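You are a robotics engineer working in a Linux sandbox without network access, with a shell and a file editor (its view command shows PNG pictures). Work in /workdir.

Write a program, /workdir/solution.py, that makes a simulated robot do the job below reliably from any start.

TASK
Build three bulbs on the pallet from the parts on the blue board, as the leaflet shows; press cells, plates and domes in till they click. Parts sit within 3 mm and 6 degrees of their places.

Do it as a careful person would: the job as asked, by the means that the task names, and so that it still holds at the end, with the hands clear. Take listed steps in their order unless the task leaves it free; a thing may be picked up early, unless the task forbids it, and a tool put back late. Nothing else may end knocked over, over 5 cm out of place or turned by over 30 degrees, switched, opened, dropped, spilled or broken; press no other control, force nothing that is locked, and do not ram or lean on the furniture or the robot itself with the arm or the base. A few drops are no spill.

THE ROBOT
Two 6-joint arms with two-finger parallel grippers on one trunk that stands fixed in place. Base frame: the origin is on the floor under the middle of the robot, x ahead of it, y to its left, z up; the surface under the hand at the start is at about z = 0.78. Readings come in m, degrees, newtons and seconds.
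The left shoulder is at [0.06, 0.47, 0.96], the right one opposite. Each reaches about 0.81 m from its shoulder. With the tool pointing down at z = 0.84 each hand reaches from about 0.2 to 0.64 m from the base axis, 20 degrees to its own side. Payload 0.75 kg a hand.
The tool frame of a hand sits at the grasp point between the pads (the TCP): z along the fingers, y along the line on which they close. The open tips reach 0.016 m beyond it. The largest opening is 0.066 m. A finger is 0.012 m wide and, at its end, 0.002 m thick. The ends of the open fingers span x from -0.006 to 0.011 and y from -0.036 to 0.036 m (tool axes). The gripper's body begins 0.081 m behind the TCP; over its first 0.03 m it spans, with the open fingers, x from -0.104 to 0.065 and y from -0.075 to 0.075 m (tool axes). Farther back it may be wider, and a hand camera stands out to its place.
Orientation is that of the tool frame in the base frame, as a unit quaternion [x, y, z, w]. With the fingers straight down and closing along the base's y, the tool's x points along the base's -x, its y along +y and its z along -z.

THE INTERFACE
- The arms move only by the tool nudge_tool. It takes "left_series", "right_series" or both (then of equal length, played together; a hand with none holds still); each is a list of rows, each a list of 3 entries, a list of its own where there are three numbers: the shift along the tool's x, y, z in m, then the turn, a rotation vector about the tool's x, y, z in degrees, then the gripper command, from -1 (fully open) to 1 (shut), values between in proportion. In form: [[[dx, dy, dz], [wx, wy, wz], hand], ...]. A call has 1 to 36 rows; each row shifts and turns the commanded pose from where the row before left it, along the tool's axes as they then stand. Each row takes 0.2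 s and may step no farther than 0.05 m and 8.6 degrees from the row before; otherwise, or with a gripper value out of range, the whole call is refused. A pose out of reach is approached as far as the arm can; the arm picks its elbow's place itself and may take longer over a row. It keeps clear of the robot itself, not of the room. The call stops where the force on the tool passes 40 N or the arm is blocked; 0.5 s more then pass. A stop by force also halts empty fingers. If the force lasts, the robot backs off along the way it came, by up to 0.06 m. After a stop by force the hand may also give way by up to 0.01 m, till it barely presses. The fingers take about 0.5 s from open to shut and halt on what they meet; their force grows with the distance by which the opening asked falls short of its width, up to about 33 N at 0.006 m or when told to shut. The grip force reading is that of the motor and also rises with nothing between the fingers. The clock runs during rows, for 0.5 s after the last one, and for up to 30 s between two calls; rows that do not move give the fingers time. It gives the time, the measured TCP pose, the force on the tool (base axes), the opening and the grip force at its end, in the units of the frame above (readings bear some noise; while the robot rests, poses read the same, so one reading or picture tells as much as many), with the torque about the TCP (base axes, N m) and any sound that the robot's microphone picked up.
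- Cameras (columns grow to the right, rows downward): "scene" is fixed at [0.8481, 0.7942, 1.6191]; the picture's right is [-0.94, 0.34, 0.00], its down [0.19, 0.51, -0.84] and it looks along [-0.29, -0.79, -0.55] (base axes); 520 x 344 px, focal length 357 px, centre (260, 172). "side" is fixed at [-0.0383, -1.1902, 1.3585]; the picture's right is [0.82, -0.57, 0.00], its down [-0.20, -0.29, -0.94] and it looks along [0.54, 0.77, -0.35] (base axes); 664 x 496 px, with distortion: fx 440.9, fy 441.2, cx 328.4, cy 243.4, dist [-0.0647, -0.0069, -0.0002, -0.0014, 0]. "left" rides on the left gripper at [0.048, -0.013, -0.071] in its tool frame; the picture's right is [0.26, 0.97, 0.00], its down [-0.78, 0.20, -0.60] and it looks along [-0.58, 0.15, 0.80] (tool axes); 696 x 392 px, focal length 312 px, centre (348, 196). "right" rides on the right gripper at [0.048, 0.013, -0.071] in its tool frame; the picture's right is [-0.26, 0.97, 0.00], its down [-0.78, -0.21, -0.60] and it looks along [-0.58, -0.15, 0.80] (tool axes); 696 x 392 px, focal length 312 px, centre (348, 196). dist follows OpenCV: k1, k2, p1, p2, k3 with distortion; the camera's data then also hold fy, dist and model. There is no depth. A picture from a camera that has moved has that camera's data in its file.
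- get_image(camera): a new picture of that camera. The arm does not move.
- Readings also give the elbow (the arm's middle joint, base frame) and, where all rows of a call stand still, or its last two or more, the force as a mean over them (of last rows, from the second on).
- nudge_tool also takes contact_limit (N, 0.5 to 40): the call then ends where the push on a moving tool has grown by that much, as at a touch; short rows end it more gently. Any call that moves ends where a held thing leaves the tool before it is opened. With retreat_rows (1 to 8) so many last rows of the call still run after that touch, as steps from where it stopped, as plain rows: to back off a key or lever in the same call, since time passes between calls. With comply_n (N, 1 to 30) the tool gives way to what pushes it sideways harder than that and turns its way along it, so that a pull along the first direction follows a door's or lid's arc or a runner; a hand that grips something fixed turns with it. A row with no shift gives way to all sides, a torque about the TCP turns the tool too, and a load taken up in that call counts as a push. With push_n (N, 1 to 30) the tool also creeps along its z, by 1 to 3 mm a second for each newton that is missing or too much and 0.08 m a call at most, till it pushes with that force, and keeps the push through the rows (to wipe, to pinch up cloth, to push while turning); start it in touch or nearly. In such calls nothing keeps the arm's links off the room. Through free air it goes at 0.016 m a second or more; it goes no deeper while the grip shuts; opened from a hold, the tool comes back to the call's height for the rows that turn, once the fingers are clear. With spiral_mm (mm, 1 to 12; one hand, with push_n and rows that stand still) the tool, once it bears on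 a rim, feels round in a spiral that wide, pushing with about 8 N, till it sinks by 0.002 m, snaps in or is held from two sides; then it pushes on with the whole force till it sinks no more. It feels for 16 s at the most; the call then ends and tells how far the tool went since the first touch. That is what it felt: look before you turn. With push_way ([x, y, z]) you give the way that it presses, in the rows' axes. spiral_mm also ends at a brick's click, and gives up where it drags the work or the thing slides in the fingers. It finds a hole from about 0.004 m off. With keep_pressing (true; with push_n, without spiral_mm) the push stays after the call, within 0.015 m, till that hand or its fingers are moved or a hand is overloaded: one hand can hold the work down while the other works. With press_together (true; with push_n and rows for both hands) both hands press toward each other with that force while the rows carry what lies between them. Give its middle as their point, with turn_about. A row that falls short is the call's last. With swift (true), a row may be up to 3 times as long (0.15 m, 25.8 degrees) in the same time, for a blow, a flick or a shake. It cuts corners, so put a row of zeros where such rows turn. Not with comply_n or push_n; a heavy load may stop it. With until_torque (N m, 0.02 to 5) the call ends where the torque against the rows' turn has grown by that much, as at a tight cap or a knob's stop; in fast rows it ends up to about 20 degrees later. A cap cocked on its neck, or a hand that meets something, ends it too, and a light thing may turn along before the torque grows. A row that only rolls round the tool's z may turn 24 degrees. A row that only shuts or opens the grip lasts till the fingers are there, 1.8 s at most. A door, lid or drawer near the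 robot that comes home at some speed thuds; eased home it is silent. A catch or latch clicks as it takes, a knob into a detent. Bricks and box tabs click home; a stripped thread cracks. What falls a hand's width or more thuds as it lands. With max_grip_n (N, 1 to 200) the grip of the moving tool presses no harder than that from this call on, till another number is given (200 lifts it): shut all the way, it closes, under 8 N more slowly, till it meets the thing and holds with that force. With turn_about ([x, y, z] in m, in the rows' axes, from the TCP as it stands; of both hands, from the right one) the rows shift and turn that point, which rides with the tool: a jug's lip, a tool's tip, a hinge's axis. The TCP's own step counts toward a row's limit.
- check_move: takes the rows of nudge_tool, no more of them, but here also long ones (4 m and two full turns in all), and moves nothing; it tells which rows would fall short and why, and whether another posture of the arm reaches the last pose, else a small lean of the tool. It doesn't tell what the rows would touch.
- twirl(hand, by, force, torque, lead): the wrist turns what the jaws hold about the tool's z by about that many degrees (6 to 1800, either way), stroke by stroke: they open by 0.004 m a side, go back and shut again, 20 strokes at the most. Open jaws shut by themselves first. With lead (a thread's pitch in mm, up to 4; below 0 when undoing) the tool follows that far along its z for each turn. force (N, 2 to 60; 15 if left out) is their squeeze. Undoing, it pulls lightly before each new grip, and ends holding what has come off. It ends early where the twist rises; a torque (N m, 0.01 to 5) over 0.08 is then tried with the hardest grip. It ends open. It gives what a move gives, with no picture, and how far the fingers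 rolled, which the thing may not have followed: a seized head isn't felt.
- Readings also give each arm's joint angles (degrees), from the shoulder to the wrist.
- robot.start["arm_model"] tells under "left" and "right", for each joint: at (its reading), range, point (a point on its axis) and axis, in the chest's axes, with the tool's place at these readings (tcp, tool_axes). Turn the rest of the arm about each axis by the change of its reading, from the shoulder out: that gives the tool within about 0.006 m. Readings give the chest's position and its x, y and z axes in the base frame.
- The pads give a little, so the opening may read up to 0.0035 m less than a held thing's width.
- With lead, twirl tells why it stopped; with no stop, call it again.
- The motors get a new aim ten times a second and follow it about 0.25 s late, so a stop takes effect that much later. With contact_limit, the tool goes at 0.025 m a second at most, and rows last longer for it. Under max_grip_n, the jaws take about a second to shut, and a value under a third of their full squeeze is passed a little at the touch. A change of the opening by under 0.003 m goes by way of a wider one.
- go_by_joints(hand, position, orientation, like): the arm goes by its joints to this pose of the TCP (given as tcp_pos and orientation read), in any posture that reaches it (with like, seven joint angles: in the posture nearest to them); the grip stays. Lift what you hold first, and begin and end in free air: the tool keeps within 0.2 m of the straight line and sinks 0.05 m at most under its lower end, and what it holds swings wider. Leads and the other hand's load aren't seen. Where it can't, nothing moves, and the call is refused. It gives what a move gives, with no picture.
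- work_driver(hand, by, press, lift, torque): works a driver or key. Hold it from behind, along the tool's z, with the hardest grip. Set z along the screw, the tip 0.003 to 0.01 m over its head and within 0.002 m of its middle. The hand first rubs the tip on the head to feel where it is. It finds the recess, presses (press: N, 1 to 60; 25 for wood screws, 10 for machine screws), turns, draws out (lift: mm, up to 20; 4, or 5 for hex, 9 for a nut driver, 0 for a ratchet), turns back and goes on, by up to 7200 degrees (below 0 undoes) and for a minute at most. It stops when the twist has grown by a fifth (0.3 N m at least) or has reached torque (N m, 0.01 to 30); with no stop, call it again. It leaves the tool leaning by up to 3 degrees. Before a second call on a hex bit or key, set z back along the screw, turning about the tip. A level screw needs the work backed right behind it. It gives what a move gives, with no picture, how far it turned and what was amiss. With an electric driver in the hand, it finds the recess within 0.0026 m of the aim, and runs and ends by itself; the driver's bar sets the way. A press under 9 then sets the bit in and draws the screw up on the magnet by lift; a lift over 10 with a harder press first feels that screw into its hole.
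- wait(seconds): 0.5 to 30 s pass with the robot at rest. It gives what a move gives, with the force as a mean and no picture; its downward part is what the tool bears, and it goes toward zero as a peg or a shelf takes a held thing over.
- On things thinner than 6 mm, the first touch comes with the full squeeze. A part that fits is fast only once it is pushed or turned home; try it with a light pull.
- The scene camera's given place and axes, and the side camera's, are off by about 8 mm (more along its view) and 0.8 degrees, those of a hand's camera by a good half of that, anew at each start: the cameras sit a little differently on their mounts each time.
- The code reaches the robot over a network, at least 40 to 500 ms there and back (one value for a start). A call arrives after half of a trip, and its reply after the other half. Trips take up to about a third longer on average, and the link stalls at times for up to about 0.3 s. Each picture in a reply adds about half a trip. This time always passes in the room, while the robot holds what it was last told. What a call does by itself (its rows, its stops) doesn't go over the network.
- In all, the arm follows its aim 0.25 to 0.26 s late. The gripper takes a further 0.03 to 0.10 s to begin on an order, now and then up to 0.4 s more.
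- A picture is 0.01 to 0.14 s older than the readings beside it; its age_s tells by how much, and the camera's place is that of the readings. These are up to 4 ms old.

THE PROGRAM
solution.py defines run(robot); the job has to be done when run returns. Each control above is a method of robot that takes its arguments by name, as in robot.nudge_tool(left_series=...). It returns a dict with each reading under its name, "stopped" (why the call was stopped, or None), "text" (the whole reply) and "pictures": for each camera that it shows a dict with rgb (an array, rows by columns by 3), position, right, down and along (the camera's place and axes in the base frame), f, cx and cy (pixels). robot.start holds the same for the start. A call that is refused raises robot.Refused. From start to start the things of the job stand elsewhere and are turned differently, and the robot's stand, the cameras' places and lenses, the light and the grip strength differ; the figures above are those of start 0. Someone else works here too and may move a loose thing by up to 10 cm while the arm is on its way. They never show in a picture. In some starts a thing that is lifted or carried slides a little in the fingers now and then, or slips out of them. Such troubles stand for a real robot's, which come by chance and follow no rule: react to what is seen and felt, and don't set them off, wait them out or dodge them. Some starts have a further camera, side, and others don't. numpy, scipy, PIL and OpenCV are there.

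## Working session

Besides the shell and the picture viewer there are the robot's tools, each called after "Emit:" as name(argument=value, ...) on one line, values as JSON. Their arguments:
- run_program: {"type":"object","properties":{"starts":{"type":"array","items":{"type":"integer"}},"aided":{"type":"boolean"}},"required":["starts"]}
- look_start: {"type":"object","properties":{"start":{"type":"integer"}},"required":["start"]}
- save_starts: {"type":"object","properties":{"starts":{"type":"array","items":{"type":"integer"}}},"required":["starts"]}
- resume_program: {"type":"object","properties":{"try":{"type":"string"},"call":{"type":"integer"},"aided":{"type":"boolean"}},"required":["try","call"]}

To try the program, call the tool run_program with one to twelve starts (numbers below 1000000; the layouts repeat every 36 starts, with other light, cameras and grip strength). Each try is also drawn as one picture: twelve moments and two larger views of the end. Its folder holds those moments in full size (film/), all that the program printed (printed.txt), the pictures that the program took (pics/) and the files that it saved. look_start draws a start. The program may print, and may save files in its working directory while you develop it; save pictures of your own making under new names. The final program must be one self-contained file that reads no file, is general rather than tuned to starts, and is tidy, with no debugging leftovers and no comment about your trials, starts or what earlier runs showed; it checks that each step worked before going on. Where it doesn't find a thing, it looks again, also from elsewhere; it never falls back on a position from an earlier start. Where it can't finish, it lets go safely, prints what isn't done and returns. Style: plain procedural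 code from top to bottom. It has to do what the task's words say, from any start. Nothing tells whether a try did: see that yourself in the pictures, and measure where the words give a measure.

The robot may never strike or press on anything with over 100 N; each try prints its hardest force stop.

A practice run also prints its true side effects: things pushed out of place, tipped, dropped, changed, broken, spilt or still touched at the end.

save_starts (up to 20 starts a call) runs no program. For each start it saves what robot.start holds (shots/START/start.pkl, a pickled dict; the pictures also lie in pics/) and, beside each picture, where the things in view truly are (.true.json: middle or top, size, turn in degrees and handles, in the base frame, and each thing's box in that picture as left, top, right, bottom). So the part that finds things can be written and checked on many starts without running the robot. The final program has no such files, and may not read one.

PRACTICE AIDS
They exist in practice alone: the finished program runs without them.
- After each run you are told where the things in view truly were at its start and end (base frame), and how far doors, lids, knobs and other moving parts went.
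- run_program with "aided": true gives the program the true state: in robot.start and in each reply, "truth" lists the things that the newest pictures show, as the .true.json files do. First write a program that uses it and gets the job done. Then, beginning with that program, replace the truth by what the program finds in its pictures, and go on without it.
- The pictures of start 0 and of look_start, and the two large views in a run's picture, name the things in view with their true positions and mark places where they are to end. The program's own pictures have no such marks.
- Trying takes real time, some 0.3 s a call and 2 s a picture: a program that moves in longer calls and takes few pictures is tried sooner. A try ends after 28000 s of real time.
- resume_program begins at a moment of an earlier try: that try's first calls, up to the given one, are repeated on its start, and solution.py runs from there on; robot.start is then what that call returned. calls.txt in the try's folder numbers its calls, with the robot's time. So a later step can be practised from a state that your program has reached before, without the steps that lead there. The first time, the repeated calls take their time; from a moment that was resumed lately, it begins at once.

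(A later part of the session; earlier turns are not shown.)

```bash
cd /workdir; cat src/4_plan.py
```

```text
# ---------------------------------------------------------------- keeping clear

def box_points(low, high, step):
    """Points on the faces of a box."""
    grid = np.stack(np.meshgrid(*[np.linspace(a, b, int((b - a) / step) + 2) for a, b in zip(low, high)]), -1)
    return grid[((grid == low) | (grid == high)).any(-1)]


# The gripper in the tool's frame: its carriage, its two cameras and its wrist; and one finger.
GRIPPER_BODY = np.vstack([box_points((-0.03, -0.075, -0.1), (0.03, 0.075, -0.055), 0.02),
                          box_points((0.04, -0.035, -0.095), (0.065, 0.035, -0.065), 0.02),
                          box_points((-0.108, -0.03, -0.135), (-0.055, 0.03, -0.085), 0.02),
                          box_points((-0.035, -0.04, -0.24), (0.035, 0.04, -0.12), 0.035)])
FINGER = np.vstack([(1 - share) * corners[:4] + share * corners[4:] for share in np.linspace(0, 1, 7)
                    for corners in (FINGER_WEDGE, (FINGER_WEDGE + FINGER_WEDGE[[2, 3, 1, 0, 6, 7, 5, 4]]) / 2)])
# The table, the board, and what stands behind and beside the work: the belt's things, the press, the trays.
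FURNITURE = np.array([((-0.16, -9, 0), (9, 9, MAT_Z)),
                      ((-BOARD_HALF[0], -BOARD_HALF[1], 0), (*BOARD_HALF, BOARD_Z)),
                      ((0.315, -9, 0), (9, 9, 0.9)), ((0.22, -9, 0), (9, -0.22, 0.87)), ((0.29, -9, 0), (9, -0.1, 9)),
                      ((-0.16, -9, 0), (9, -0.57, 0.85)), ((-0.16, 0.62, 0), (9, 9, 0.87))])
# The slab that the robot's arms stand on, in the robot's frame.
SLAB = ((-9, -0.6, 0), (0.195, 0.6, 0.84))


def gripper_points(width):
    finger = FINGER + [0, width / 2, 0]
    return np.vstack([GRIPPER_BODY, finger, finger * [1, -1, 1]])


def socket_top(job, socket):
    return apply(job["pallet"], SOCKETS[socket])


def gaps(job, points, skip=(), furniture=FURNITURE):
    """About how far each point is from the nearest thing, the parts to be skipped aside."""
    gap = np.min([gap_to_box(points, *box) for box in furniture] + [
        gap_to_leaflet(job["leaflet"], points), gap_to_box(apply(inverse(job["left"]["base"]), points), *SLAB)], axis=0)
    low = points[..., 2] < 0.96
    if low.any():
        spots = points[low]
        bounds = spots.min(0) - 0.09, spots.max(0) + 0.09
        near = [gap[low], gap_to_box(apply(inverse(job["pallet"]), spots) - [PALLET_X, 0, 0],
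                                     (-PALLET_HALF[0], -PALLET_HALF[1], 0), (*PALLET_HALF, PALLET_Z))]
        posts = HOLDERS + [(top[:2], SOCKET_RADII[0], top[2]) for top in apply(job["pallet"], SOCKETS)]
        near += [np.maximum(np.hypot(spots[:, 0] - x, spots[:, 1] - y) - radius, spots[:, 2] - top)
                 for (x, y), radius, top in posts if bounds[0][0] < x < bounds[1][0] and bounds[0][1] < y < bounds[1][1]]
        near += [gap_to_part(part, spots) for part in job["parts"]
                 if not any(part is other for other in skip) and gap_to_box(middle(part), *bounds) < 0]
        gap[low] = np.min(near, axis=0)
    return gap


def room_for(job, tool, width, skip):
    """The room that is left at a pose of the tool and on the way to it, beyond a margin that grows
    from the tips on. The margin shrinks if one survey after the other has found no way to go on."""
    points = gripper_points(width)
    margins = np.minimum(0.0015 + 0.08 * (FINGERTIP[2] - points[:, 2]), 0.012) / max(job["surveys"], 1)
    return (gaps(job, apply(tool, [points, points - 0.02 * UP]), skip) - margins).min()


# ---------------------------------------------------------------- ways to hold the parts

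HOVER = 0.045


def make_grasp(kind, spot, depth, lean, widths, grip, force, reads):
    """Fingers that move along the part's y at a spot of it, lean about that line and reach so deep past it;
    their openings before and after, the grip that takes hold and its force, and what opening then reads."""
    axes = pointing(0, lean)
    tip = np.array(spot) + depth * axes[:, 2]
    return {"kind": kind, "tool": pose(tip - axes @ FINGERTIP, axes), "spot": np.array(spot), "lean": lean,
            "width": widths[0], "release": widths[1], "grip": grip, "force": force, "reads": reads}


# A housing is held by fingers spread inside its mouth, or by its neck; a plate by its capacitor.
GRASPS = ([make_grasp("housing", (0.00032 * lean, 0, 0.053), 0, lean, (0.002, 0.002), -1, 200, (0.026, 0.06))
           for lean in (-20, -10, 0, 10, 20, 30)]
          + [make_grasp("housing", (0, 0, 0.042), 0.002, lean, (0.064, 0.064), 1, 20, (0.033, 0.056))
             for lean in (-90, -75, -65, 65, 75, 90)]
          + [make_grasp("cell", (0, 0, 0.06), 0.003, lean, (0.04, 0.032), 1, 200, (0.015, 0.027))
             for lean in (-75, -60, -45, -30, -15, 0, 15, 30, 45, 60, 75)]
          + [make_grasp("cell", (0, 0, height), 0.003, lean, (0.036, 0.032), 1, 200, (0.015, 0.027))
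             for height in (0.012, 0.036, 0.056) for lean in (-88, 88)]
          + [make_grasp("plate", (0, 0, 0.0088), 0.003, lean, (0.026, 0.026), 1, 200, (0.007, 0.013))
             for lean in (-30, -15, 0, 15, 30, 45)]
          + [make_grasp("dome", DOME_CENTRE, -0.008, lean, (FULL_OPENING, FULL_OPENING), 1, 15, (0.052, 0.0652))
             for lean in (-30, -15, 0, 15, 30, 45)]
          + [make_grasp("press", (0, 0, 0.004 * abs(np.sin(np.radians(lean)))), 0, lean, (0, 0), 1, 200, ())
             for lean in (-30, -15, 0, 15, 30, 42, 52)])
SPINS = np.array([pose(rotation=turn([0, 0, spin])) for spin in range(0, 360, 10)])


def backed_off(tool, distance=HOVER):
    return shifted(tool, -distance * tool[:3, 2])


def strain(arm, tools):
    """What it costs the arm to work at poses: it is least exact when stretched or near its limits."""
    reach, twist, bend, roll = posture(arm, tools)
    excesses = np.array([(reach - 0.51) / 0.035, (0.25 - reach) / 0.03, (abs(twist) - 40) / 40, (35 - bend) / 10,
                         (bend - 108) / 8, (abs(roll) - 130) / 20, abs(roll) / 150,
                         angle_between(tools[..., :3, 2], -UP) / 45])
    return np.where(reachable(arm, tools), (np.maximum(excesses, 0) ** 2).sum(0), np.inf)


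def awkwardness(job, part, grasp, tools):
    """What speaks against a grasp at its spins round a part: one finger lower than the other, a finger on
    a cell's circuit board, spreading in a housing that can slide away, and failures there before."""
    cost = (grasp["lean"] / 90) ** 2 + 6 * tools[:, 2, 1] ** 2 + np.where(tools[:, 2, 2] < -0.15, 0, np.inf)
    if part.get("sided"):
        cost += 3 * SPINS[:, 1, 0] ** 2
    if grasp["grip"] < 0 and tilt(part["pose"]) > 45:
        cost += 8
    for failed in job["failed"]:
        cost += 3 * ((length(tools[:, :3, 3] - failed[:3, 3]) < 0.02) & (abs(tools[:, :3, 1] @ failed[:3, 1]) > 0.9))
    return cost


def working_poses(job, part, skip, width="width"):
    """For each hand and grasp, the cheapest pose of the tool at a part that can be reached,
    left again and is clear of everything: {(hand, number of the grasp): (cost, pose, part)}."""
    best = {}
    for number, grasp in enumerate(GRASPS):
        for hand in HANDS if grasp["kind"] == part["kind"] else ():
            tools = part["pose"] @ SPINS @ grasp["tool"]
            costs = strain(job[hand], tools) + awkwardness(job, part, grasp, tools)
            costs[~reachable(job[hand], shifted(tools, 0.03 * UP), stretch=0.597)] = np.inf
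            least = 20
            for k in np.argsort(costs):
                if costs[k] >= least:
                    break
                room = room_for(job, tools[k], grasp[width], skip)
                cost = costs[k] + 4 * max(1 - room / 0.006, 0) ** 2
                if room > 0 and cost < least:
                    least, best[hand, number] = cost, (cost, tools[k], part)
    return best


# ---------------------------------------------------------------- planning a move

# The height of each part's foot in a finished bulb.
SEAT_Z = {"housing": 0.813, "cell": 0.803, "plate": 0.879, "dome": 0.883}
RELAY_COST = 5.0
LYING_TILT = {"housing": 73, "cell": 92}


def seated(job, kind=None):
    return [part for part in job["parts"] if "socket" in part and kind in (None, part["kind"])]


def loose(job, kind):
    return [part for part in job["parts"] if "socket" not in part and part["kind"] == kind]


def open_sockets(job, kind):
    return [socket for socket in range(3) if all(part["socket"] != socket for part in seated(job, kind))]


def kind_due(job):
    """The kind of part whose turn it is; None once all are in."""
    return next((kind for kind in KINDS if open_sockets(job, kind)), None)


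def seat(job, kind, socket):
    """Where a part belongs in one of the bulbs."""
    housings = [part for part in seated(job, "housing") if part["socket"] == socket and kind != "housing"]
    over = apply(housings[0]["pose"], (SEAT_Z[kind] - SEAT_Z["housing"]) * UP) if housings else socket_top(job, socket)
    return {"kind": kind, "pose": pose([*over[:2], SEAT_Z[kind]]), "socket": socket}


def squatters(job, kind, socket):
    """The loose parts of a kind that lie askew on their seat in a bulb."""
    return [part for part in loose(job, kind) if overlap(part, seat(job, kind, socket))]


def seat_poses(job, kind, socket):
    """The poses in which a part can be let go at its seat; a cell drops the last of the way."""
    target = seat(job, kind, socket)
    if kind == "cell":
        target["pose"] = shifted(target["pose"], 0.017 * UP)
    return working_poses(job, target, squatters(job, kind, socket), "release")


def least_cost(poses):
    return min([cost for cost, _, _ in poses.values()], default=np.inf)


def cheapest(picks, puts):
    """The cheapest hand and grasp that serve both ends of a move."""
    moves = [{"cost": picks[key][0] + puts[key][0], "hand": key[0], "grasp": GRASPS[key[1]], "pick": picks[key][1],
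              "part": picks[key][2], "put": puts[key][1], "target": puts[key][2]} for key in picks if key in puts]
    return min(moves, key=lambda option: option["cost"], default={"cost": np.inf})


def free_spots(job, part, attitude, spacing):
    """Poses of a part in this attitude on the bare board with room around, the roomiest in each stretch of it."""
    kind = part["kind"]
    body = apply(attitude, np.r_[surface(kind, 32), surface(kind, 32) * [0.5, 0.5, 1]][::3])
    base = body[body[:, 2] < body[:, 2].min() + 0.002]
    xs, ys = np.meshgrid(np.arange(-0.12, 0.121, 0.01), np.arange(-0.36, 0.361, 0.012))
    places = np.stack([xs, ys, np.full_like(xs, BOARD_Z - min(body[:, 2].min(), 0))], -1).reshape(-1, 3)
    places = places[on_board(places[:, None] + base, -0.012).all(1)]
    places = places[gaps(job, places[:, None] + body[::40], [part], furniture=[]).min(1) > 0.005]
    rooms = gaps(job, places[:, None] + body, [part], furniture=[]).min(1)
    spots = []
    for k in np.argsort(-rooms):
        if rooms[k] > 0.005 and all(length(places[k] - spot["pose"][:3, 3]) > spacing for spot in spots):
            spots.append({"kind": kind, "pose": shifted(attitude, places[k]), "room": rooms[k]})
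    return spots


def relay_poses(job, part, spots, puts):
    """The poses in which to leave a part at one of these spots; their cost includes taking it on from there."""
    best = {}
    for spot in spots:
        there = working_poses(job, spot, [part])
        onward = cheapest(there, puts)["cost"] + 3 * max(1 - spot["room"] / 0.015, 0) + RELAY_COST
        for key, (cost, tool, _) in there.items():
            if cost + onward < best.get(key, (np.inf,))[0]:
                best[key] = (cost + onward, tool, spot)
    return best


def plan_relay(job, part, picks, puts):
    """The cheapest move to a free spot from which the part can go on to its seat. One that lies
    and is hard to stand up where it is, is first laid down elsewhere."""
    stands = relay_poses(job, part, free_spots(job, part, np.eye(4), 0.055), puts)
    plans = [cheapest(picks, stands)]
    if plans[0]["cost"] > 4 * RELAY_COST and part["kind"] in LYING_TILT and tilt(part["pose"]) > 30:
        attitudes = [pose(rotation=turn([0, 0, yaw]) @ turn([0, LYING_TILT[part["kind"]], 0])) for yaw in range(0, 360, 30)]
        spots = [spot for attitude in attitudes for spot in free_spots(job, part, attitude, 0.12)]
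        plans.append(cheapest(picks, relay_poses(job, part, spots, stands)))
    return min(plans, key=lambda plan: plan["cost"])


def plan_move(job, kind):
    """The next move that brings a part of this kind into or nearer to its seat; the hardest seat comes first."""
    parts, sockets = loose(job, kind), open_sockets(job, kind)
    parts, sockets = next(((squatters(job, kind, socket), [socket]) for socket in sockets
                           if squatters(job, kind, socket)), (parts, sockets))
    picks = [working_poses(job, part, [part]) for part in parts]
    puts = [seat_poses(job, kind, socket) for socket in sockets]
    direct = [[cheapest(pick, put) for put in puts] for pick in picks]
    pairs = zip(*linear_sum_assignment([[min(option["cost"], 15) for option in row] for row in direct]))
    for i, j in sorted(pairs, key=lambda pair: -least_cost(puts[pair[1]])):
        best = dict(direct[i][j], target=seat(job, kind, sockets[j]))
        if best["cost"] > RELAY_COST + 4 and picks[i] and puts[j]:
            best = min(best, plan_relay(job, parts[i], picks[i], puts[j]), key=lambda option: option["cost"])
        if best["cost"] < np.inf:
            return best
    return None


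def plan_rescue(job, kind):
    """A move that fetches a later part from where the seated parts of this kind would shut it in."""
    others = [part for part in job["parts"] if "socket" in part or part["kind"] != kind]
    later = dict(job, parts=others + [seat(job, kind, socket) for socket in open_sockets(job, kind)])
    for part in others:
        if "socket" in part or length(middle(part) - socket_top(job, 1)) > 0.25:
            continue
        now = working_poses(job, part, [part])
        if least_cost(working_poses(later, part, [part])) > least_cost(now) + 4:
            crowded = dict(later, parts=later["parts"] + loose(job, kind))
            plan = plan_relay(crowded, part, now, seat_poses(later, part["kind"], 1))
            if plan["cost"] < np.inf:
                return plan
    return None
```

```bash
cd /workdir; cat src/5_go.py; cat dbg.py
```

```text
# ---------------------------------------------------------------- getting about

def within_reach(arm, read):
    """A reading itself, or else the same drawn in towards the shoulder."""
    span = wrist_state(arm, read)[:3]
    most = np.sqrt(0.597 ** 2 - span[2] ** 2)
    return shifted(read, unit(span * [1, 1, 0]) * min(most - np.hypot(*span[:2]), 0))


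def crossing(arm, start, end):
    """Readings on the straight way between two, with the wrist's joints turning evenly."""
    first, last = wrist_state(arm, start), wrist_state(arm, end)
    count = int(max(np.linalg.norm(end[:3, 3] - start[:3, 3]) / 0.035, np.linalg.norm(last[3:] - first[3:]) / 7)) + 2
    return [within_reach(arm, pose(place, tool_axes(arm, state)))
            for place, state in zip(np.linspace(start[:3, 3], end[:3, 3], count), np.linspace(first, last, count))]


def carried_points(job, hand):
    """Points on the gripper and on what it holds, in the tool's frame."""
    held = job[hand]["held"]
    load = apply(held["pose"], surface(held["kind"], 8)) if held else np.zeros((0, 3))
    return np.r_[gripper_points(max(opening(job, hand), (1 - job[hand]["grip"]) * FULL_OPENING / 2)), load]


def travel(job, hand, target):
    """Rise, cross over as low as is safe and come down to the target. False if the arm was stopped."""
    arm = job[hand]
    ends = read_pose(job["reply"], hand), pose_to_read(arm, target)
    points, options = carried_points(job, hand), []
    for height in np.arange(min(end[2, 3] for end in ends), 1.12, 0.015):
        path = crossing(arm, *[shifted(end, UP * max(height - end[2, 3], 0)) for end in ends])
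        gap = gaps(job, np.array([apply(true_pose(arm, read), points) for read in path])).min()
        options.append((min(gap, 0.022) - 0.02 * height, path))
        if gap > 0.022:
            break
    path = max(options, key=lambda option: option[0])[1]
    return follow(job, hand, line(ends[0], path[0], 0.025) + path + path[-1:] + line(path[-1], ends[1], 0.018))


def park(job, hand):
    arm = job[hand]
    place = apply(arm["base"], arm["shoulder"] + [0.22, 0, 0.12])
    if np.linalg.norm(tool_pose(job, hand)[:3, 3] - place) > 0.04:
        travel(job, hand, pose(place, pointing(outward(arm, place))))


def make_way_for(job, hand):
    park(job, HANDS[1 - HANDS.index(hand)])


# ---------------------------------------------------------------- looking

def viewing_pose(arm, target, distance, slant, yaw):
    """The tool's pose that shows the target just above the fingertips, seen at this slant."""
    axes = pointing(yaw, slant - 20)
    return pose(target - distance * pointing(yaw, slant)[:, 2] - axes @ arm["read_mount"][:3, 3], axes)


def viewing_poses(job, spots, height, count):
    """Poses of the hands, drawn anew each time, that together show these spots best and from all sides."""
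    random, options, gains = job["random"], [], []
    for hand in HANDS:
        arm = job[hand]
        for target in random.choice(spots, 12 * count + 150):
            slant, yaw = random.uniform(0, 40), 0.7 * outward(arm, target) + random.uniform(-50, 50)
            tool = viewing_pose(arm, target, height / np.cos(np.radians(slant)), slant, yaw)
            if strain(arm, tool) < 10 and gaps(job, apply(tool, gripper_points(FULL_OPENING)[::5])).min() > height / 6:
                view = dict(arm["lens"], frame=tool @ arm["mount"])
                rays = spots - view["frame"][:3, 3]
                sharpness = sample(view["free"], project(view, spots)) * (height / np.linalg.norm(rays, axis=1)) ** 3
                gains.append(sharpness[:, None, None] * (np.eye(3) - unit(rays)[:, :, None] * unit(rays)[:, None]))
                options.append((hand, tool))
    known, chosen = 0.1 * np.eye(3), []
    while options and len(chosen) < count:
        best = np.argmin((np.linalg.det(known + np.array(gains)) ** -0.15).sum(1))
        known = known + gains.pop(best)
        chosen.append(options.pop(best))
    return sorted(chosen, key=lambda option: (option[0], -option[1][1, 3]))


def overview_poses(job):
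    xs, ys = np.meshgrid(*[np.arange(*span, 0.05) for span in WORK_AREA])
    spots = np.stack([xs, ys, np.full_like(xs, 0.81)], -1).reshape(-1, 3)
    return viewing_poses(job, spots[gap_to_leaflet(job["leaflet"], spots) > 0], 0.33, 20)


def clear_of(view, parts):
    """The mask of the pixels that neither the fingers nor these parts hide."""
    hidden = np.zeros_like(view["free"])
    for part in parts:
        points = apply(part["pose"], surface(part["kind"]))
        if ((points - view["frame"][:3, 3]) @ view["frame"][:3, 2]).min() > 0.005:
            fill_hull(hidden, project(view, points))
    return view["free"] * (1 - cv2.dilate(hidden, np.ones((7, 7), np.uint8)))


def in_world(view, arm, held):
    return dict(held, pose=view["frame"] @ inverse(arm["mount"]) @ held["pose"])


def look(job, hand):
    """Take a picture with a hand's camera, and learn from the landmarks in it."""
    arm = job[hand]
    view = snapshot(job, hand)
    view["clear"] = clear_of(view, job["parts"] + ([in_world(view, arm, arm["held"])] if arm["held"] else []))
    allow_drift(arm, 0.0003, 0.03)
    view["fit"] = learn_errors(arm, [view], np.r_[BOARD_MARKS, pallet_marks(job["pallet"])], (6, 4, 2))
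    add_colours(view, arm["board"])
    return view


def tour(job, poses, shoot=look):
    """Take a picture at each of these poses."""
    views = []
    for hand, tool in poses:
        make_way_for(job, hand)
        job[hand]["grip"] = -1.0
        travel(job, hand, tool)
        views.append(shoot(job, hand))
    return views


def look_closely(job, place):
    return tour(job, viewing_poses(job, np.r_[circle(place, 0.035, 8), [place + 0.035 * UP]], 0.2, 3))


# ---------------------------------------------------------------- taking stock

def follow_pallet(job, views):
    """Measure where the pallet stands on the board; what is seated on it has moved along."""
    pallet = job["pallet"]
    for reach in (9, 6, 4, 2):
        centre, normal, pull = apply(pallet, SOCKETS[1]), np.diag([4e4, 4e4, 0.1]), np.zeros(3)
        for view in views_of(views, centre, 0.1):
            misses, found, jacobian = landmark_misses(view, pallet_marks(pallet), reach)
            swing = np.r_[np.radians(cross(UP, view["frame"][:3, 3] - centre)), UP]
            jacobian, weights = np.c_[jacobian[:, :2], jacobian @ swing], found * trust(misses, reach)
            normal, pull = normal + jacobian.T @ (weights[:, None] * jacobian), pull + jacobian.T @ (weights * misses)
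        x, y, yaw = np.linalg.solve(normal, pull)
        pallet = shifted(turned_about(centre, yaw * UP) @ pallet, [x, y, 0])
    for part in seated(job):
        part["pose"] = pallet @ inverse(job["pallet"]) @ part["pose"]
    job["pallet"] = pallet


def is_in_seat(part, seat_pose):
    """A dome is nearly a ball, so only its centre counts."""
    point, lean = (DOME_CENTRE, 0) if part["kind"] == "dome" else (np.zeros(3), tilt(part["pose"]))
    miss = apply(part["pose"], point) - apply(seat_pose, point)
    return length(miss[:2]) < 0.004 and abs(miss[2]) < 0.004 and lean < 6


def peering_into(view, housing):
    """The picture with all of a housing masked out but what its mouth shows."""
    hidden = np.zeros_like(view["free"])
    fill_hull(hidden, project(view, apply(housing["pose"], surface("housing"))))
    fill_hull(hidden, project(view, apply(housing["pose"], circle(BORE[0][-2] * UP, BORE[1][-2], 24))), 0)
    return dict(view, free=view["free"] * (1 - hidden))


def fit_on_seat(job, kind, socket, views):
    """The best fit of a part that is in its seat in a bulb, or lies askew on it."""
    target = seat(job, kind, socket)["pose"]
    views = views_of(views, apply(target, SHAPES[kind]["middle"]))[:6]
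    if kind == "cell":
        views = [peering_into(view, seat(job, "housing", socket)) for view in views]
    raised = shifted(target, (0.02 if kind == "cell" else 0.007) * UP)
    guesses = [target] + [raised @ turned_about(0.01 * UP, 15 * way) for way in spokes(8)]
    fits = [fit_part(kind, guess, views, reaches) for guess in guesses for reaches in ((10, 7, 5, 3, 2, 2), (4, 3, 2, 2))]
    part = dict(max(fits, key=merit), views=views)
    if is_in_seat(part, target):
        part.update(socket=socket, home=kind == "housing")
    return part


def take_stock(job, views, least):
    """Replace all that is known of the loose parts by what these pictures show with at least this merit."""
    wanted, due = {kind: 3 - len(seated(job, kind)) for kind in KINDS}, kind_due(job)
    found = [part for socket in open_sockets(job, due) for part in [fit_on_seat(job, due, socket, views)]
             if merit(part) > 0.65]
    found += [part for part in find_parts(job, views, wanted, seated(job) + found) if merit(part) > least]
    job["parts"] = seated(job) + [part for kind in KINDS
                                  for part in [part for part in found if part["kind"] == kind][:wanted[kind]]]


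def sort_out(job, views):
    """Take stock from an overview, and look more closely at what is unsure or may hide in a bulb."""
    follow_pallet(job, views)
    take_stock(job, views, 0.4)
    due = kind_due(job)
    unsure = [part for kind in KINDS for part in loose(job, kind) if merit(part) < 0.75]
    if due and sum(merit(part) > 0.75 for part in loose(job, due)) < len(open_sockets(job, due)):
        unsure += [seat(job, due, socket) for socket in open_sockets(job, due)]
    if unsure:
        take_stock(job, views + [view for part in unsure for view in look_closely(job, middle(part))], 0.6)
    job["in doubt"] = False


def survey(job):
    """Look over the whole work area anew, from other places than the last time."""
    sort_out(job, tour(job, overview_poses(job)))


def calibrate_hand(job, hand, poses):
    """Calibrate a hand on the board. Gives the pictures that it took, or none if it failed."""
    views = tour(job, [option for option in poses if option[0] == hand], snapshot)
    travel(job, hand, max(views, key=lambda view: (blueness(view) > 0.12).sum())["tool"])
    set_grip(job, hand, 0.0)
    views.append(snapshot(job, hand))
    if not calibrate(job[hand], views):
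        return []
    job[hand]["board"] = board_colour(views)
    for view in views:
        add_colours(view, job[hand]["board"])
    return views


def set_up(job):
    """Find the board, calibrate both hands on it and find what is on it. False if the board is not found."""
    start = job["robot"].start
    scene = make_view(start["pictures"]["scene"], picture_pose(start["pictures"]["scene"]))
    board = find_board([scene] + [job[hand]["lens"] for hand in HANDS])
    for hand in HANDS:
        job[hand]["base"] = inverse(board)
    poses, overview = overview_poses(job), []
    for hand in HANDS:
        views = calibrate_hand(job, hand, poses) or calibrate_hand(job, hand, overview_poses(job))
        if not views:
            return False
        overview += views
    job["leaflet"] = find_leaflet(overview)
    sort_out(job, overview)
    return True
"""development harness: logs, checkpoints and truth comparison round core.py"""
import core,pickle,time,sys,os,resource
from core import *
np.set_printoptions(precision=1,suppress=True,linewidth=170,floatmode='fixed')
NAMES={'white housing':'housing','wired cell':'cell','light plate':'plate','opal dome':'dome'}
LOG=open('log.txt','w')
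def log(*a): print(*a,file=LOG,flush=True)
class Counted:
    def __init__(s,robot,n=0): s.r=robot;s.n=n;s.start=robot.start;s.truth=robot.start.get('truth');s.Refused=robot.Refused;s.pics=0;s.t=0
    def __getattr__(s,k):
        f=getattr(s.r,k)
        def g(**a):
            if s.n>=S.get('cap',800): raise SystemError('call cap')
            r=f(**a);s.n+=1;s.t=r.get('t',s.t)
            if k=='get_image': s.truth=r.get('truth');s.pics+=1;jumps(s.truth,r)
            if r.get('stopped') or r.get('heard'): log('      call',s.n,k,{q:v for q,v in a.items() if 'series' not in q and q!='push_way'},'stopped:',r.get('stopped'),'heard:',r.get('heard'))
            return r
        return g
S={}
def jumps(T,r):
    seen=S.setdefault('seen',{})
    for t in T or []:
        if 'centre' not in t or 'b0' not in S or not (t['name'] in NAMES or t['name'] in('bulb pallet','blue kit board','bulb leaflet')): continue
        c=np.array(t['centre'])-S['b0'];L=seen.setdefault(t['name'],[]);job=S.get('job')
        if job and any(job[h]['held'] and np.linalg.norm(tool_pose(job,h)[:3,3]-c)<.075 for h in HANDS): continue
        if not any(np.linalg.norm(c-d)<(.006 if t['name'] in NAMES else .0025) for d in L):
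            L.append(c)
            if job and not (t['name'] in NAMES and np.hypot(*(np.array(SOCKETS)-c)[:,:2].T).min()<.003): log('      NEW',t['name'],c*1000,'tilt',t['tilt'],'yaw',t['yaw'])
def truth_of(job,part):
    T=job['robot'].truth
    if not T or 'b0' not in S: return ''
    m=middle(part) if part['kind']!='cell' else apply(part['pose'],UP*.037)
    L=[t for t in T if NAMES.get(t['name'])==part['kind']]
    if not L: return 'no truth'
    t=min(L,key=lambda t:np.linalg.norm(np.array(t['centre'])-S['b0']-m))
    return 'err %s tilt %.1f/%d foot %.0f'%((m-(np.array(t['centre'])-S['b0']))*1000,tilt(part['pose']),t['tilt'],t['foot_top_z'][0]*1000)
def wrap(name):
    def deco(f):
        old=getattr(core,name)
        setattr(core,name,lambda *a,**k:f(old,*a,**k))
    return deco
def checkpoint(job):
    n=job['robot'].n;j={k:v for k,v in job.items() if k not in('reply','robot')};j['reply']={k:v for k,v in job['reply'].items() if k!='pictures'}
    j['parts']=[dict(p) for p in job['parts']]
    for p in j['parts']:
        ids=[]
        for v in p.get('views',[]):
            if 'file' not in v:
                S['nv']=S.get('nv',0)+1;v['file']=os.path.abspath('view_%d_%d.pkl'%(n,S['nv']))
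                pickle.dump({k:x for k,x in v.items() if k not in('masks','white','blue','clear')},open(v['file'],'wb'))
            ids.append(v['file'])
        p['views']=ids
    pickle.dump((j,S.get('b0')),open('ck_%d.pkl'%n,'wb'))
def load_ck(path,views=True):
    job,S['b0']=pickle.load(open(path,'rb'));cache={}
    for p in job['parts']:
        if not views: p['views']=[]
        for f in p['views']:
            if f not in cache: cache[f]=v=pickle.load(open(f,'rb'));add_colours(v,job[v['hand']]['board'])
        p['views']=[cache[f] for f in p['views']]
    if S['b0'] is None: del S['b0']
    return job
@wrap('step')
def _(old,job):
    checkpoint(job);log('STEP call',job['robot'].n,'t %.0f'%job['robot'].t,'cpu %.0f'%time.process_time());S['job']=job
    return old(job)
@wrap('take_stock')
def _(old,job,views,least):
    old(job,views,least);S['job']=job
    log('stock',' | '.join('%s %s t%.0f m%.2f'%(p['kind'][0],(middle(p)[:2]*1000).round().astype(int),tilt(p['pose']),merit(p)) for p in job['parts'] if 'socket' not in p))
    for name,L in S.get('seen',{}).items():
        for c in L if name in NAMES and 'first' not in S else []:
            if not any(p['kind']==NAMES[name] and np.linalg.norm(middle(p)-c)<.012 for p in job['parts']): log('  MISSED',name,c*1000)
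    S['first']=1
@wrap('pick_up')
def _(old,job,plan):
    g=plan['grasp'];t=plan['target']
    log('  PLAN',plan['hand'],g['kind'],'w%.0f lean %d h%.0f cost %.1f'%(g['width']*1000,g['lean'],g['spot'][2]*1000,plan['cost']),'from',plan['part']['pose'][:3,3]*1000,'t%.0f'%tilt(plan['part']['pose']),'to',t.get('socket',t['pose'][:3,3]*1000),'t%.0f'%tilt(t['pose']),'wrist',np.array(posture(job[plan['hand']],plan['pick']))*[1000,1,1,1],np.array(posture(job[plan['hand']],plan['put']))*[1000,1,1,1])
    r=old(job,plan);log('  picked',r);return r
@wrap('look')
def _(old,job,hand):
    e=tool_pose(job,hand);v=old(job,hand);S['last']=v
    log('    look pic',job['robot'].pics,'call',job['robot'].n,'marks',v.get('fit'),'shift',step_between(e,tool_pose(job,hand))[:3]*1000);return v
@wrap('refit')
def _(old,part,view,*a,**k):
    p=part['pose'];r=old(part,view,*a,**k)
    log('    refit',part['kind'],r,'merit %.2f'%(merit(part) if 'support' in part else 0),'moved',step_between(p,aligned(p,part['pose']))*[1000,1000,1000,1,1,1],'foot',part['pose'][:3,3]*1000,truth_of(S['job'],part));return r
@wrap('check_hold')
def _(old,job,hand):
    h=job[hand]['held'];p=h['pose'];r=old(job,hand);w=dict(h,pose=held_pose(job,hand))
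    log('    hold pic %d merit %.2f seen %d open %.1f'%(job['robot'].pics,merit(h['fit']),h['fit']['seen'],opening(job,hand)*1000),'moved',step_between(p,aligned(p,h['pose']))*[1000,1000,1000,1,1,1],truth_of(job,w));return r
@wrap('settle')
def _(old,job,hand,target,point,*a,**k):
    n=job['robot'].n;S['trace']=[miss_at(job,hand,target,point)];r=old(job,hand,target,point,*a,**k)
    R=turn([0,0,outward(job[hand],target[:3,3])]);log('    trace',' '.join('%.1f,%.1f,%.1f'%tuple(m[:3]@R*1000) for m in S['trace']))
    log('    settle',r,job['robot'].n-n,'calls miss',miss_at(job,hand,target,point)*[1000,1000,1000,1,1,1],'z %.1f'%(apply(tool_pose(job,hand),point)[2]*1000));return r
@wrap('advance')
def _(old,job,hand,target,point,*a,**k):
    r=old(job,hand,target,point,*a,**k);S.setdefault('trace',[]).append(miss_at(job,hand,target,point));return r
@wrap('bear_down')
def _(old,job,hand,target,point,force):
    r=old(job,hand,target,point,force);R=turn([0,0,outward(job[hand],tool_pose(job,hand)[:3,3])])
    log('    bear',force,'miss',miss_at(job,hand,target,point)[:3]@R*1000,'F',np.array(job['reply'][hand+'_ft_force'])@R);return r
@wrap('put_in')
def _(old,job,plan):
    r=old(job,plan);log('  PUT',plan['target']['kind'],'aim',(plan['aim']-plan['target']['pose'][:3,3])[:2]*1000,r,'foot',(held_pose(job,plan['hand'])-plan['target']['pose'])[:3,3]*1000,'open %.1f'%(opening(job,plan['hand'])*1000));return r
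@wrap('fit_on_seat')
def _(old,job,kind,socket,views):
    p=old(job,kind,socket,views);log('    onseat',kind,socket,'views',len(p['views']),'merit %.2f'%merit(p),'socket' in p,(p['pose']-seat(job,kind,socket)['pose'])[:3,3]*1000,'tilt %.1f'%tilt(p['pose']),truth_of(job,p) if merit(p)>.6 and 'robot' in job else '');return p
@wrap('look_closely')
def _(old,job,place):
    log('  CLOSE',place*1000,'from pic',job['robot'].pics+1);return old(job,place)
@wrap('press_home')
def _(old,job,part):
    old(job,part);log('  PRESS',part['kind'],part['home'])
@wrap('survey')
def _(old,job):
    log('  SURVEY from pic',job['robot'].pics+1);old(job)
@wrap('inspect')
def _(old,job):
    checkpoint(job);log('INSPECT call',job['robot'].n,'from pic',job['robot'].pics+1);return old(job)
@wrap('straighten')
def _(old,job,dome,centre):
    log('  STRAIGHTEN',dome['socket'],centre*1000);return old(job,dome,centre)
@wrap('follow_pallet')
def _(old,job,views):
    old(job,views);log('  pallet',(apply(job['pallet'],SOCKETS[1])-SOCKETS[1])[:2]*1000,'yaw %.2f'%turn_vector(job['pallet'][:3,:3])[2])
@wrap('calibrate')
def _(old,arm,views):
    r=old(arm,views);log('  calibrate',r,arm['errors'][:6]);return r
@wrap('set_grip')
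def _(old,job,hand,grip,**k):
    r=old(job,hand,grip,**k)
    if k: log('    grip %.1f'%(opening(job,hand)*1000))
    return r
def upgrade(job):
    job.setdefault('failed',[]);job.setdefault('pressed',[]);job.setdefault('random',np.random.default_rng(0));job.setdefault('surveys',0);job.setdefault('in doubt',False)
    for h in HANDS:
        if 'lens' not in job[h]:
            v=dict(rgb=np.zeros((392,696,3),np.uint8),f=312.,centre=np.array([347.5,195.5]));v['free']=free_of_fingers(v,job[h]['mount'],.066);job[h]['lens']=v
def summary(job):
    print('END',' '.join('%s%d'%(k[0],sum(bool(p.get('home')) for p in seated(job,k))) for k in KINDS),'calls',job['robot'].n,'t %.0f cpu %.0f'%(job['robot'].t,time.process_time()),'MB',resource.getrusage(resource.RUSAGE_SELF).ru_maxrss//1024)
def run(robot,resume=None,steps=None):
    if steps:
        st=core.step;c=iter(range(99));core.step=lambda job:st(job) if next(c)<steps else checkpoint(job) or log('STOP call',job['robot'].n)
    T=robot.start.get('truth')
    if T and not resume: S['b0']=np.array([t for t in T if t['name']=='blue kit board'][0]['centre'][:2]+[0]);jumps(T,None);log('board',S['b0']*1000)
    if resume:
        job=load_ck('/workdir/runs/%s/ck_%d.pkl'%resume);job['robot']=Counted(robot,resume[1]);S['job']=job
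        upgrade(job);core.new_job=lambda r:job;core.set_up=lambda j:True
    try: core.run(Counted(robot))
    finally:
        if 'job' in S: summary(S['job'])
```

```bash
cd /workdir; cat src/2_cam.py
```

```text
# ---------------------------------------------------------------- pictures and edges

NO_EVIDENCE = np.zeros(0), np.zeros(0, bool), np.zeros((0, 6))


def picture_pose(picture):
    u, _, v = np.linalg.svd(np.array([picture["right"], picture["down"], picture["along"]]).T)
    return pose(picture["position"], u @ v)


def make_view(picture, frame):
    return {"rgb": picture["rgb"], "frame": frame, "f": picture["f"],
            "centre": np.array([picture["cx"], picture["cy"]]) - 0.5}


def project(view, points, frame=None):
    frame = view["frame"] if frame is None else frame
    local = (np.asarray(points) - frame[:3, 3]) @ frame[:3, :3]
    pixels = local[..., :2] / np.maximum(local[..., 2:], 1e-3) * view["f"] + view["centre"]
    return np.clip(pixels, -9000, 9000)


def sample(image, pixels):
    """Values of an image at an array of pixels; zero outside it."""
    flat = np.ascontiguousarray(pixels, np.float32).reshape(-1, 2)
    width = 4096 if len(flat) > 4096 else max(len(flat), 1)
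    grid = np.resize(flat, (max(-(-len(flat) // width), 1), width, 2))
    values = cv2.remap(image, grid, None, cv2.INTER_LINEAR).reshape((-1,) + image.shape[2:])
    return values[:len(flat)].reshape(pixels.shape[:-1] + image.shape[2:])


def smooth(view, sigma=0.7):
    return cv2.GaussianBlur(view["rgb"].astype(np.float32), (0, 0), sigma)


def fill_hull(mask, pixels, value=1):
    cv2.fillConvexPoly(mask, cv2.convexHull(np.round(pixels).astype(np.int32)), value)


def free_of_fingers(view, mount, width):
    """The mask of the pixels that the fingers leave free."""
    hidden = np.zeros(view["rgb"].shape[:2], np.uint8)
    for side in (-1, 1):
        for shape in (FINGER_WEDGE, FINGER_ROOT):
            fill_hull(hidden, project(view, (shape + [0, width / 2, 0]) * [1, side, 1], mount))
    hidden[[0, -1]] = hidden[:, [0, -1]] = 1
    return 1 - cv2.dilate(hidden, np.ones((5, 5), np.uint8))


def image_normals(view, points, tangents, outwards, frame=None):
    """Pixels of points on an edge, and there the edge's normal towards its outer side."""
    pixels = project(view, points, frame)
    along = unit(project(view, points + 1e-4 * tangents, frame) - pixels)
    normals = np.stack([-along[:, 1], along[:, 0]], -1)
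    facing = ((project(view, points + 1e-4 * outwards, frame) - pixels) * normals).sum(1)
    return pixels, normals * np.where(facing < 0, -1, 1)[:, None]


def seek_edges(image, free, pixels, normals, reach, least, channel=None):
    """Along each normal, the steepest fall of the image within reach: its pixel, and if it counts."""
    offsets = np.arange(-reach - 1.5, reach + 1.51, 0.5)
    line = pixels[:, None] + offsets[None, :, None] * normals[:, None]
    index = np.arange(len(pixels))
    profile = sample(image, line)
    if channel is not None:
        profile = profile[index, :, channel]
    fall = profile[:, :-4] - profile[:, 4:]
    seen = sample(free, line) > 0
    fall = fall * (seen[:, :-4] & seen[:, 4:])
    best = np.argmax(fall[:, 1:-1], 1) + 1
    before, peak, after = fall[index, best - 1], fall[index, best], fall[index, best + 1]
    found = (peak > least) & (peak >= before) & (peak >= after) & (np.minimum(before, after) > 0)
    offset = offsets[best + 2] + 0.25 * (before - after) / np.minimum(before - 2 * peak + after, -1e-6)
    return pixels + normals * np.where(found, offset, 0)[:, None], found


def slopes(function, sizes):
    """A function's value at zero and its Jacobian there."""
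    value = function(np.zeros(len(sizes)))
    steps = np.diag(np.asarray(sizes) * 1e-3)
    return value, np.array([(function(step) - value) / step.sum() for step in steps]).T


def trust(misses, reach):
    return 1 / (1 + (4 * misses / reach) ** 2) ** 2


def random_search(score, sizes, rounds):
    """The best of ever narrower clouds of guesses."""
    random = np.random.default_rng(0)
    best = np.zeros(len(sizes))
    top = score(best)
    for scale, count in rounds:
        for guess in best + random.normal(size=(count, len(sizes))) * sizes * scale:
            value = score(guess)
            if value > top:
                best, top = guess, value
    return best


# ---------------------------------------------------------------- finding the board

def blueness(view):
    rgb = smooth(view, 1.2)
    return (rgb[..., 2] - rgb[..., 0]) / (rgb[..., 2] + rgb[..., 0] + 20)


def on_board(points, margin=0.0):
    return (abs(points[..., 0]) < BOARD_HALF[0] + margin) & (abs(points[..., 1]) < BOARD_HALF[1] + margin)


def find_board(views):
    """The board's rough pose in the robot's frame: where a blue oblong of its size stands out best."""
    cell = 0.005
    xs, ys = np.arange(-0.1, 1.0, cell), np.arange(-1.0, 1.0, cell)
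    grid = np.stack([*np.meshgrid(xs, ys, indexing="ij"), np.full((len(xs), len(ys)), BOARD_Z)], -1)
    votes, seen = np.zeros(grid.shape[:2], np.float32), np.zeros(grid.shape[:2], np.float32)
    for view in views:
        pixels = project(view, grid)
        free = view.get("free", np.ones(view["rgb"].shape[:2], np.uint8))
        votes += sample(((blueness(view) > 0.15) * free).astype(np.float32), pixels)
        seen += sample(free, pixels)
    blue = np.minimum(1.5 * votes / np.maximum(seen, 1), 1)
    span = np.arange(-92, 93) * cell
    patch = np.stack([*np.meshgrid(span, span, indexing="ij"), np.zeros((len(span),) * 2)], -1)
    best = (-1.0, None)
    for yaw in sorted(np.arange(-20, 21, 2.0), key=abs):
        local = patch @ turn([0, 0, yaw])
        inside = on_board(local) & ~(abs(local[..., :2] - [PALLET_X, 0]) < PALLET_HALF).all(-1)
        around = on_board(local, 0.05) & ~on_board(local)
        kernel = (inside / inside.sum() - around / around.sum()).astype(np.float32)
        match = cv2.filter2D(blue, -1, kernel, borderType=cv2.BORDER_CONSTANT)
        i, j = np.unravel_index(np.argmax(match), match.shape)
        if match[i, j] > best[0] + 0.005:
            best = (match[i, j], pose([xs[i], ys[j], 0], turn([0, 0, yaw])))
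    return best[1]


# ---------------------------------------------------------------- calibration

def finger_edges(view, mount, width):
    points, tangents, outwards = [], [], []
    for side in (-1, 1):
        mirror = np.array([1, side, 1])
        for (start, end), count, out in zip(FINGER_EDGES, (10, 30, 30), ([0, 0, 1], [-1, 0, 0], [1, 1, 1])):
            points.append((np.linspace(start, end, count + 4)[2:-2] + [0, width / 2, 0]) * mirror)
            tangents.append(np.tile((end - start) * mirror, (count, 1)))
            outwards.append(np.tile(out * mirror, (count, 1)))
    points = np.vstack(points)
    return (points,) + image_normals(view, points, unit(np.vstack(tangents)), np.vstack(outwards), mount)


def calibrate_mount(arm, views):
    """Find how the camera sits on the hand, from the outlines of the fingers."""
    sizes = np.array([0.004] * 3 + [0.4] * 3)
    bright = [smooth(view).max(2) for view in views]
    backdrop = np.max([b for b, view in zip(bright, views) if view["width"] > FULL_OPENING - 0.001], 0)
    backdrop = cv2.GaussianBlur(np.clip(backdrop, 50, 130), (0, 0), 2)
    points, _, normals = finger_edges(views[0], arm["read_mount"], FULL_OPENING)

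    def contrast(shift):
        pixels = project(views[0], points, shifted(arm["read_mount"], shift))
        return (sample(backdrop, pixels + 3 * normals) - sample(backdrop, pixels - 3 * normals)).sum()

    error = np.r_[random_search(contrast, sizes[:3], ((1.2, 2500), (0.4, 400), (0.15, 200))), 0, 0, 0]
    whole = np.ones(backdrop.shape, np.uint8)
    for reach in (8, 6, 4, 3, 2, 2):
        mount = nudged(arm["read_mount"], error)
        normal, pull = np.diag(1 / sizes ** 2), -error / sizes ** 2
        for view, image in zip(views, bright):
            spots, pixels, ways = finger_edges(view, mount, view["width"])
            edges, found = seek_edges(-image, whole, pixels, ways, reach, 20)
            misses, jacobian = slopes(
                lambda step: ((project(view, spots, nudged(mount, step)) - edges) * ways).sum(1), sizes)
            weights = found * trust(misses, reach)
            normal += jacobian.T @ (weights[:, None] * jacobian)
            pull -= jacobian.T @ (weights * misses)
        error = error + np.linalg.solve(normal, pull)
    arm["mount"] = nudged(arm["read_mount"], error)


def oblong_edge(centre, half, channel):
    """Landmarks round an oblong: rows of a point, its outward direction and the channel that shows it."""
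    rows = []
    for out in spokes(4).round():
        side = cross(UP, out) * [*half, 0] * 0.95
        shares = np.linspace(-1, 1, int(np.linalg.norm(side) / 0.0035))
        rows += [np.r_[centre + out * [*half, 0] + share * side, out, channel] for share in shares]
    return rows


def round_edge(centre, radius, sense):
    return [np.r_[centre + radius * out, sense * out, 1] for out in spokes(int(8 + 800 * radius))]


BOARD_MARKS = np.vstack([oblong_edge(BOARD_Z * UP, BOARD_HALF, 0)]
                        + [round_edge((*xy, top), radius, 1) for xy, radius, top in HOLDERS])
PALLET_MARKS = np.vstack([oblong_edge((PALLET_X, 0, PALLET_Z), PALLET_HALF, 1)]
                         + [round_edge(socket, radius, sense) for socket in SOCKETS
                            for radius, sense in zip(SOCKET_RADII, (1, -1))])


def pallet_marks(pallet):
    return np.c_[apply(pallet, PALLET_MARKS[:, :3]), PALLET_MARKS[:, 3:6] @ pallet[:3, :3].T, PALLET_MARKS[:, 6]]


def camera_pose(arm, view, errors=None):
    return true_pose(arm, view["read"], errors) @ arm["mount"]


def camera_slopes(arm, view):
    """How the camera's pose changes with the arm's errors."""
    frame = camera_pose(arm, view)
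    return slopes(lambda step: step_between(frame, camera_pose(arm, view, arm["errors"] + step)), ERROR_SIZES)[1]


def landmark_image(view, rough):
    """Channel 0 falls outwards at the board's edge, and channel 1 at a fixture's rim."""
    rgb = smooth(view)
    if not rough:
        return np.dstack([rgb[..., 2] - rgb[..., 0], rgb[..., 0]])
    blue = blueness(view) > 0.12
    dark = ~blue & (rgb.max(2) < 120)
    return np.dstack([cv2.GaussianBlur(10.0 * blue - 10.0 * dark, (0, 0), 0.6), 0 * blue]).astype(np.float32)


def landmark_misses(view, marks, reach):
    """For each landmark in a picture: by how many pixels it misses an edge, whether there is one,
    and how the miss grows as the camera shifts and turns."""
    frame, clear = view["frame"], view.get("clear", view["free"])
    pixels, normals = image_normals(view, marks[:, :3], np.cross(UP, marks[:, 3:6]), marks[:, 3:6])
    seen = (sample(clear, pixels) > 0) & ((marks[:, :3] - frame[:3, 3]) @ frame[:3, 2] > 0.03)
    if not seen.any():
        return NO_EVIDENCE
    marks, pixels, normals = marks[seen], pixels[seen], normals[seen]
    image = landmark_image(view, rough=reach > 10)
    edges, found = seek_edges(image, clear, pixels, normals, reach, 12, marks[:, 6].astype(int))
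    misses, jacobian = slopes(
        lambda step: ((project(view, marks[:, :3], nudged(frame, step)) - edges) * normals).sum(1), [0.01] * 3 + [1] * 3)
    return misses, found, jacobian


def landmark_evidence(arm, view, marks, reach):
    """What one picture's landmarks say about the arm's errors, as normal equations."""
    view["frame"] = camera_pose(arm, view)
    misses, found, jacobian = landmark_misses(view, marks, reach)
    weights = found * trust(misses, reach) / max(1.0, reach / 6) ** 2
    normal = jacobian.T @ (weights[:, None] * jacobian)
    damping = np.linalg.inv(np.eye(6) + normal @ np.diag([0.0002 ** 2] * 3 + [0.04 ** 2] * 3))
    chain = camera_slopes(arm, view)
    information = chain.T @ damping @ normal @ chain
    pull = information @ arm["errors"] - chain.T @ damping @ jacobian.T @ (weights * misses)
    return information, pull, int((found & (abs(misses) < 0.8)).sum()), len(misses)


def learn_errors(arm, views, marks, reaches):
    """Fold the landmarks of these pictures into the arm's errors. Gives how many fit, of how many."""
    known = arm["information"] @ arm["errors"]
    for reach in reaches:
        information, pull, fitting, seen = [sum(column) for column in
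                                            zip(*[landmark_evidence(arm, view, marks, reach) for view in views])]
        arm["errors"] = np.linalg.solve(arm["information"] + information, known + pull)
    arm["information"] = arm["information"] + information
    for view in views:
        view["frame"] = camera_pose(arm, view)
    return fitting, seen


def allow_drift(arm, shift, yaw):
    """Allow for the board having shifted and turned by about so much."""
    doubt = np.zeros(len(ERROR_SIZES))
    doubt[[0, 6, 7]] = yaw, shift, shift
    arm["information"] = np.linalg.inv(np.linalg.inv(arm["information"]) + np.diag(doubt ** 2))


def snapshot(job, hand):
    arm = job[hand]
    picture = listen(job, job["robot"].get_image(camera=hand))["pictures"][hand]
    view = make_view(picture, None)
    view.update(hand=hand, width=opening(job, hand), tool=tool_pose(job, hand),
                read=picture_pose(picture) @ inverse(arm["read_mount"]))
    view.update(frame=camera_pose(arm, view), free=free_of_fingers(view, arm["mount"], view["width"]))
    return view


def calibrate(arm, views):
    """Learn the camera's mount and the arm's errors from scratch. True if the landmarks fit."""
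    calibrate_mount(arm, views)
    for view in views:
        view["free"] = free_of_fingers(view, arm["mount"], view["width"])
    random = np.random.default_rng(0)
    marks = np.r_[BOARD_MARKS, PALLET_MARKS]
    for attempt in range(12):
        arm.update(information=np.diag(1 / ERROR_SIZES ** 2),
                   errors=0.6 * min(attempt, 1) * random.normal(size=len(ERROR_SIZES)) * ERROR_SIZES)
        fitting, seen = learn_errors(arm, views, marks, (110, 80, 60, 40, 25, 15, 8, 6, 4, 3, 2, 2))
        if fitting > 0.5 * seen:
            return True
    return False


def new_arm(start, hand):
    read, lens = read_pose(start, hand), make_view(start["pictures"][hand], picture_pose(start["pictures"][hand]))
    mount = inverse(read) @ lens["frame"]
    lens["free"] = free_of_fingers(lens, mount, start[hand + "_opening"])
    return {"shoulder": np.array(start["chest position"]) + start["arm_model"][hand]["point"][1],
            "base": np.eye(4), "errors": np.zeros(len(ERROR_SIZES)), "aim": read, "grip": -1.0,
            "slack": np.zeros(6), "bias": np.zeros(6), "read_mount": mount, "mount": mount, "lens": lens,
            "held": None}
```

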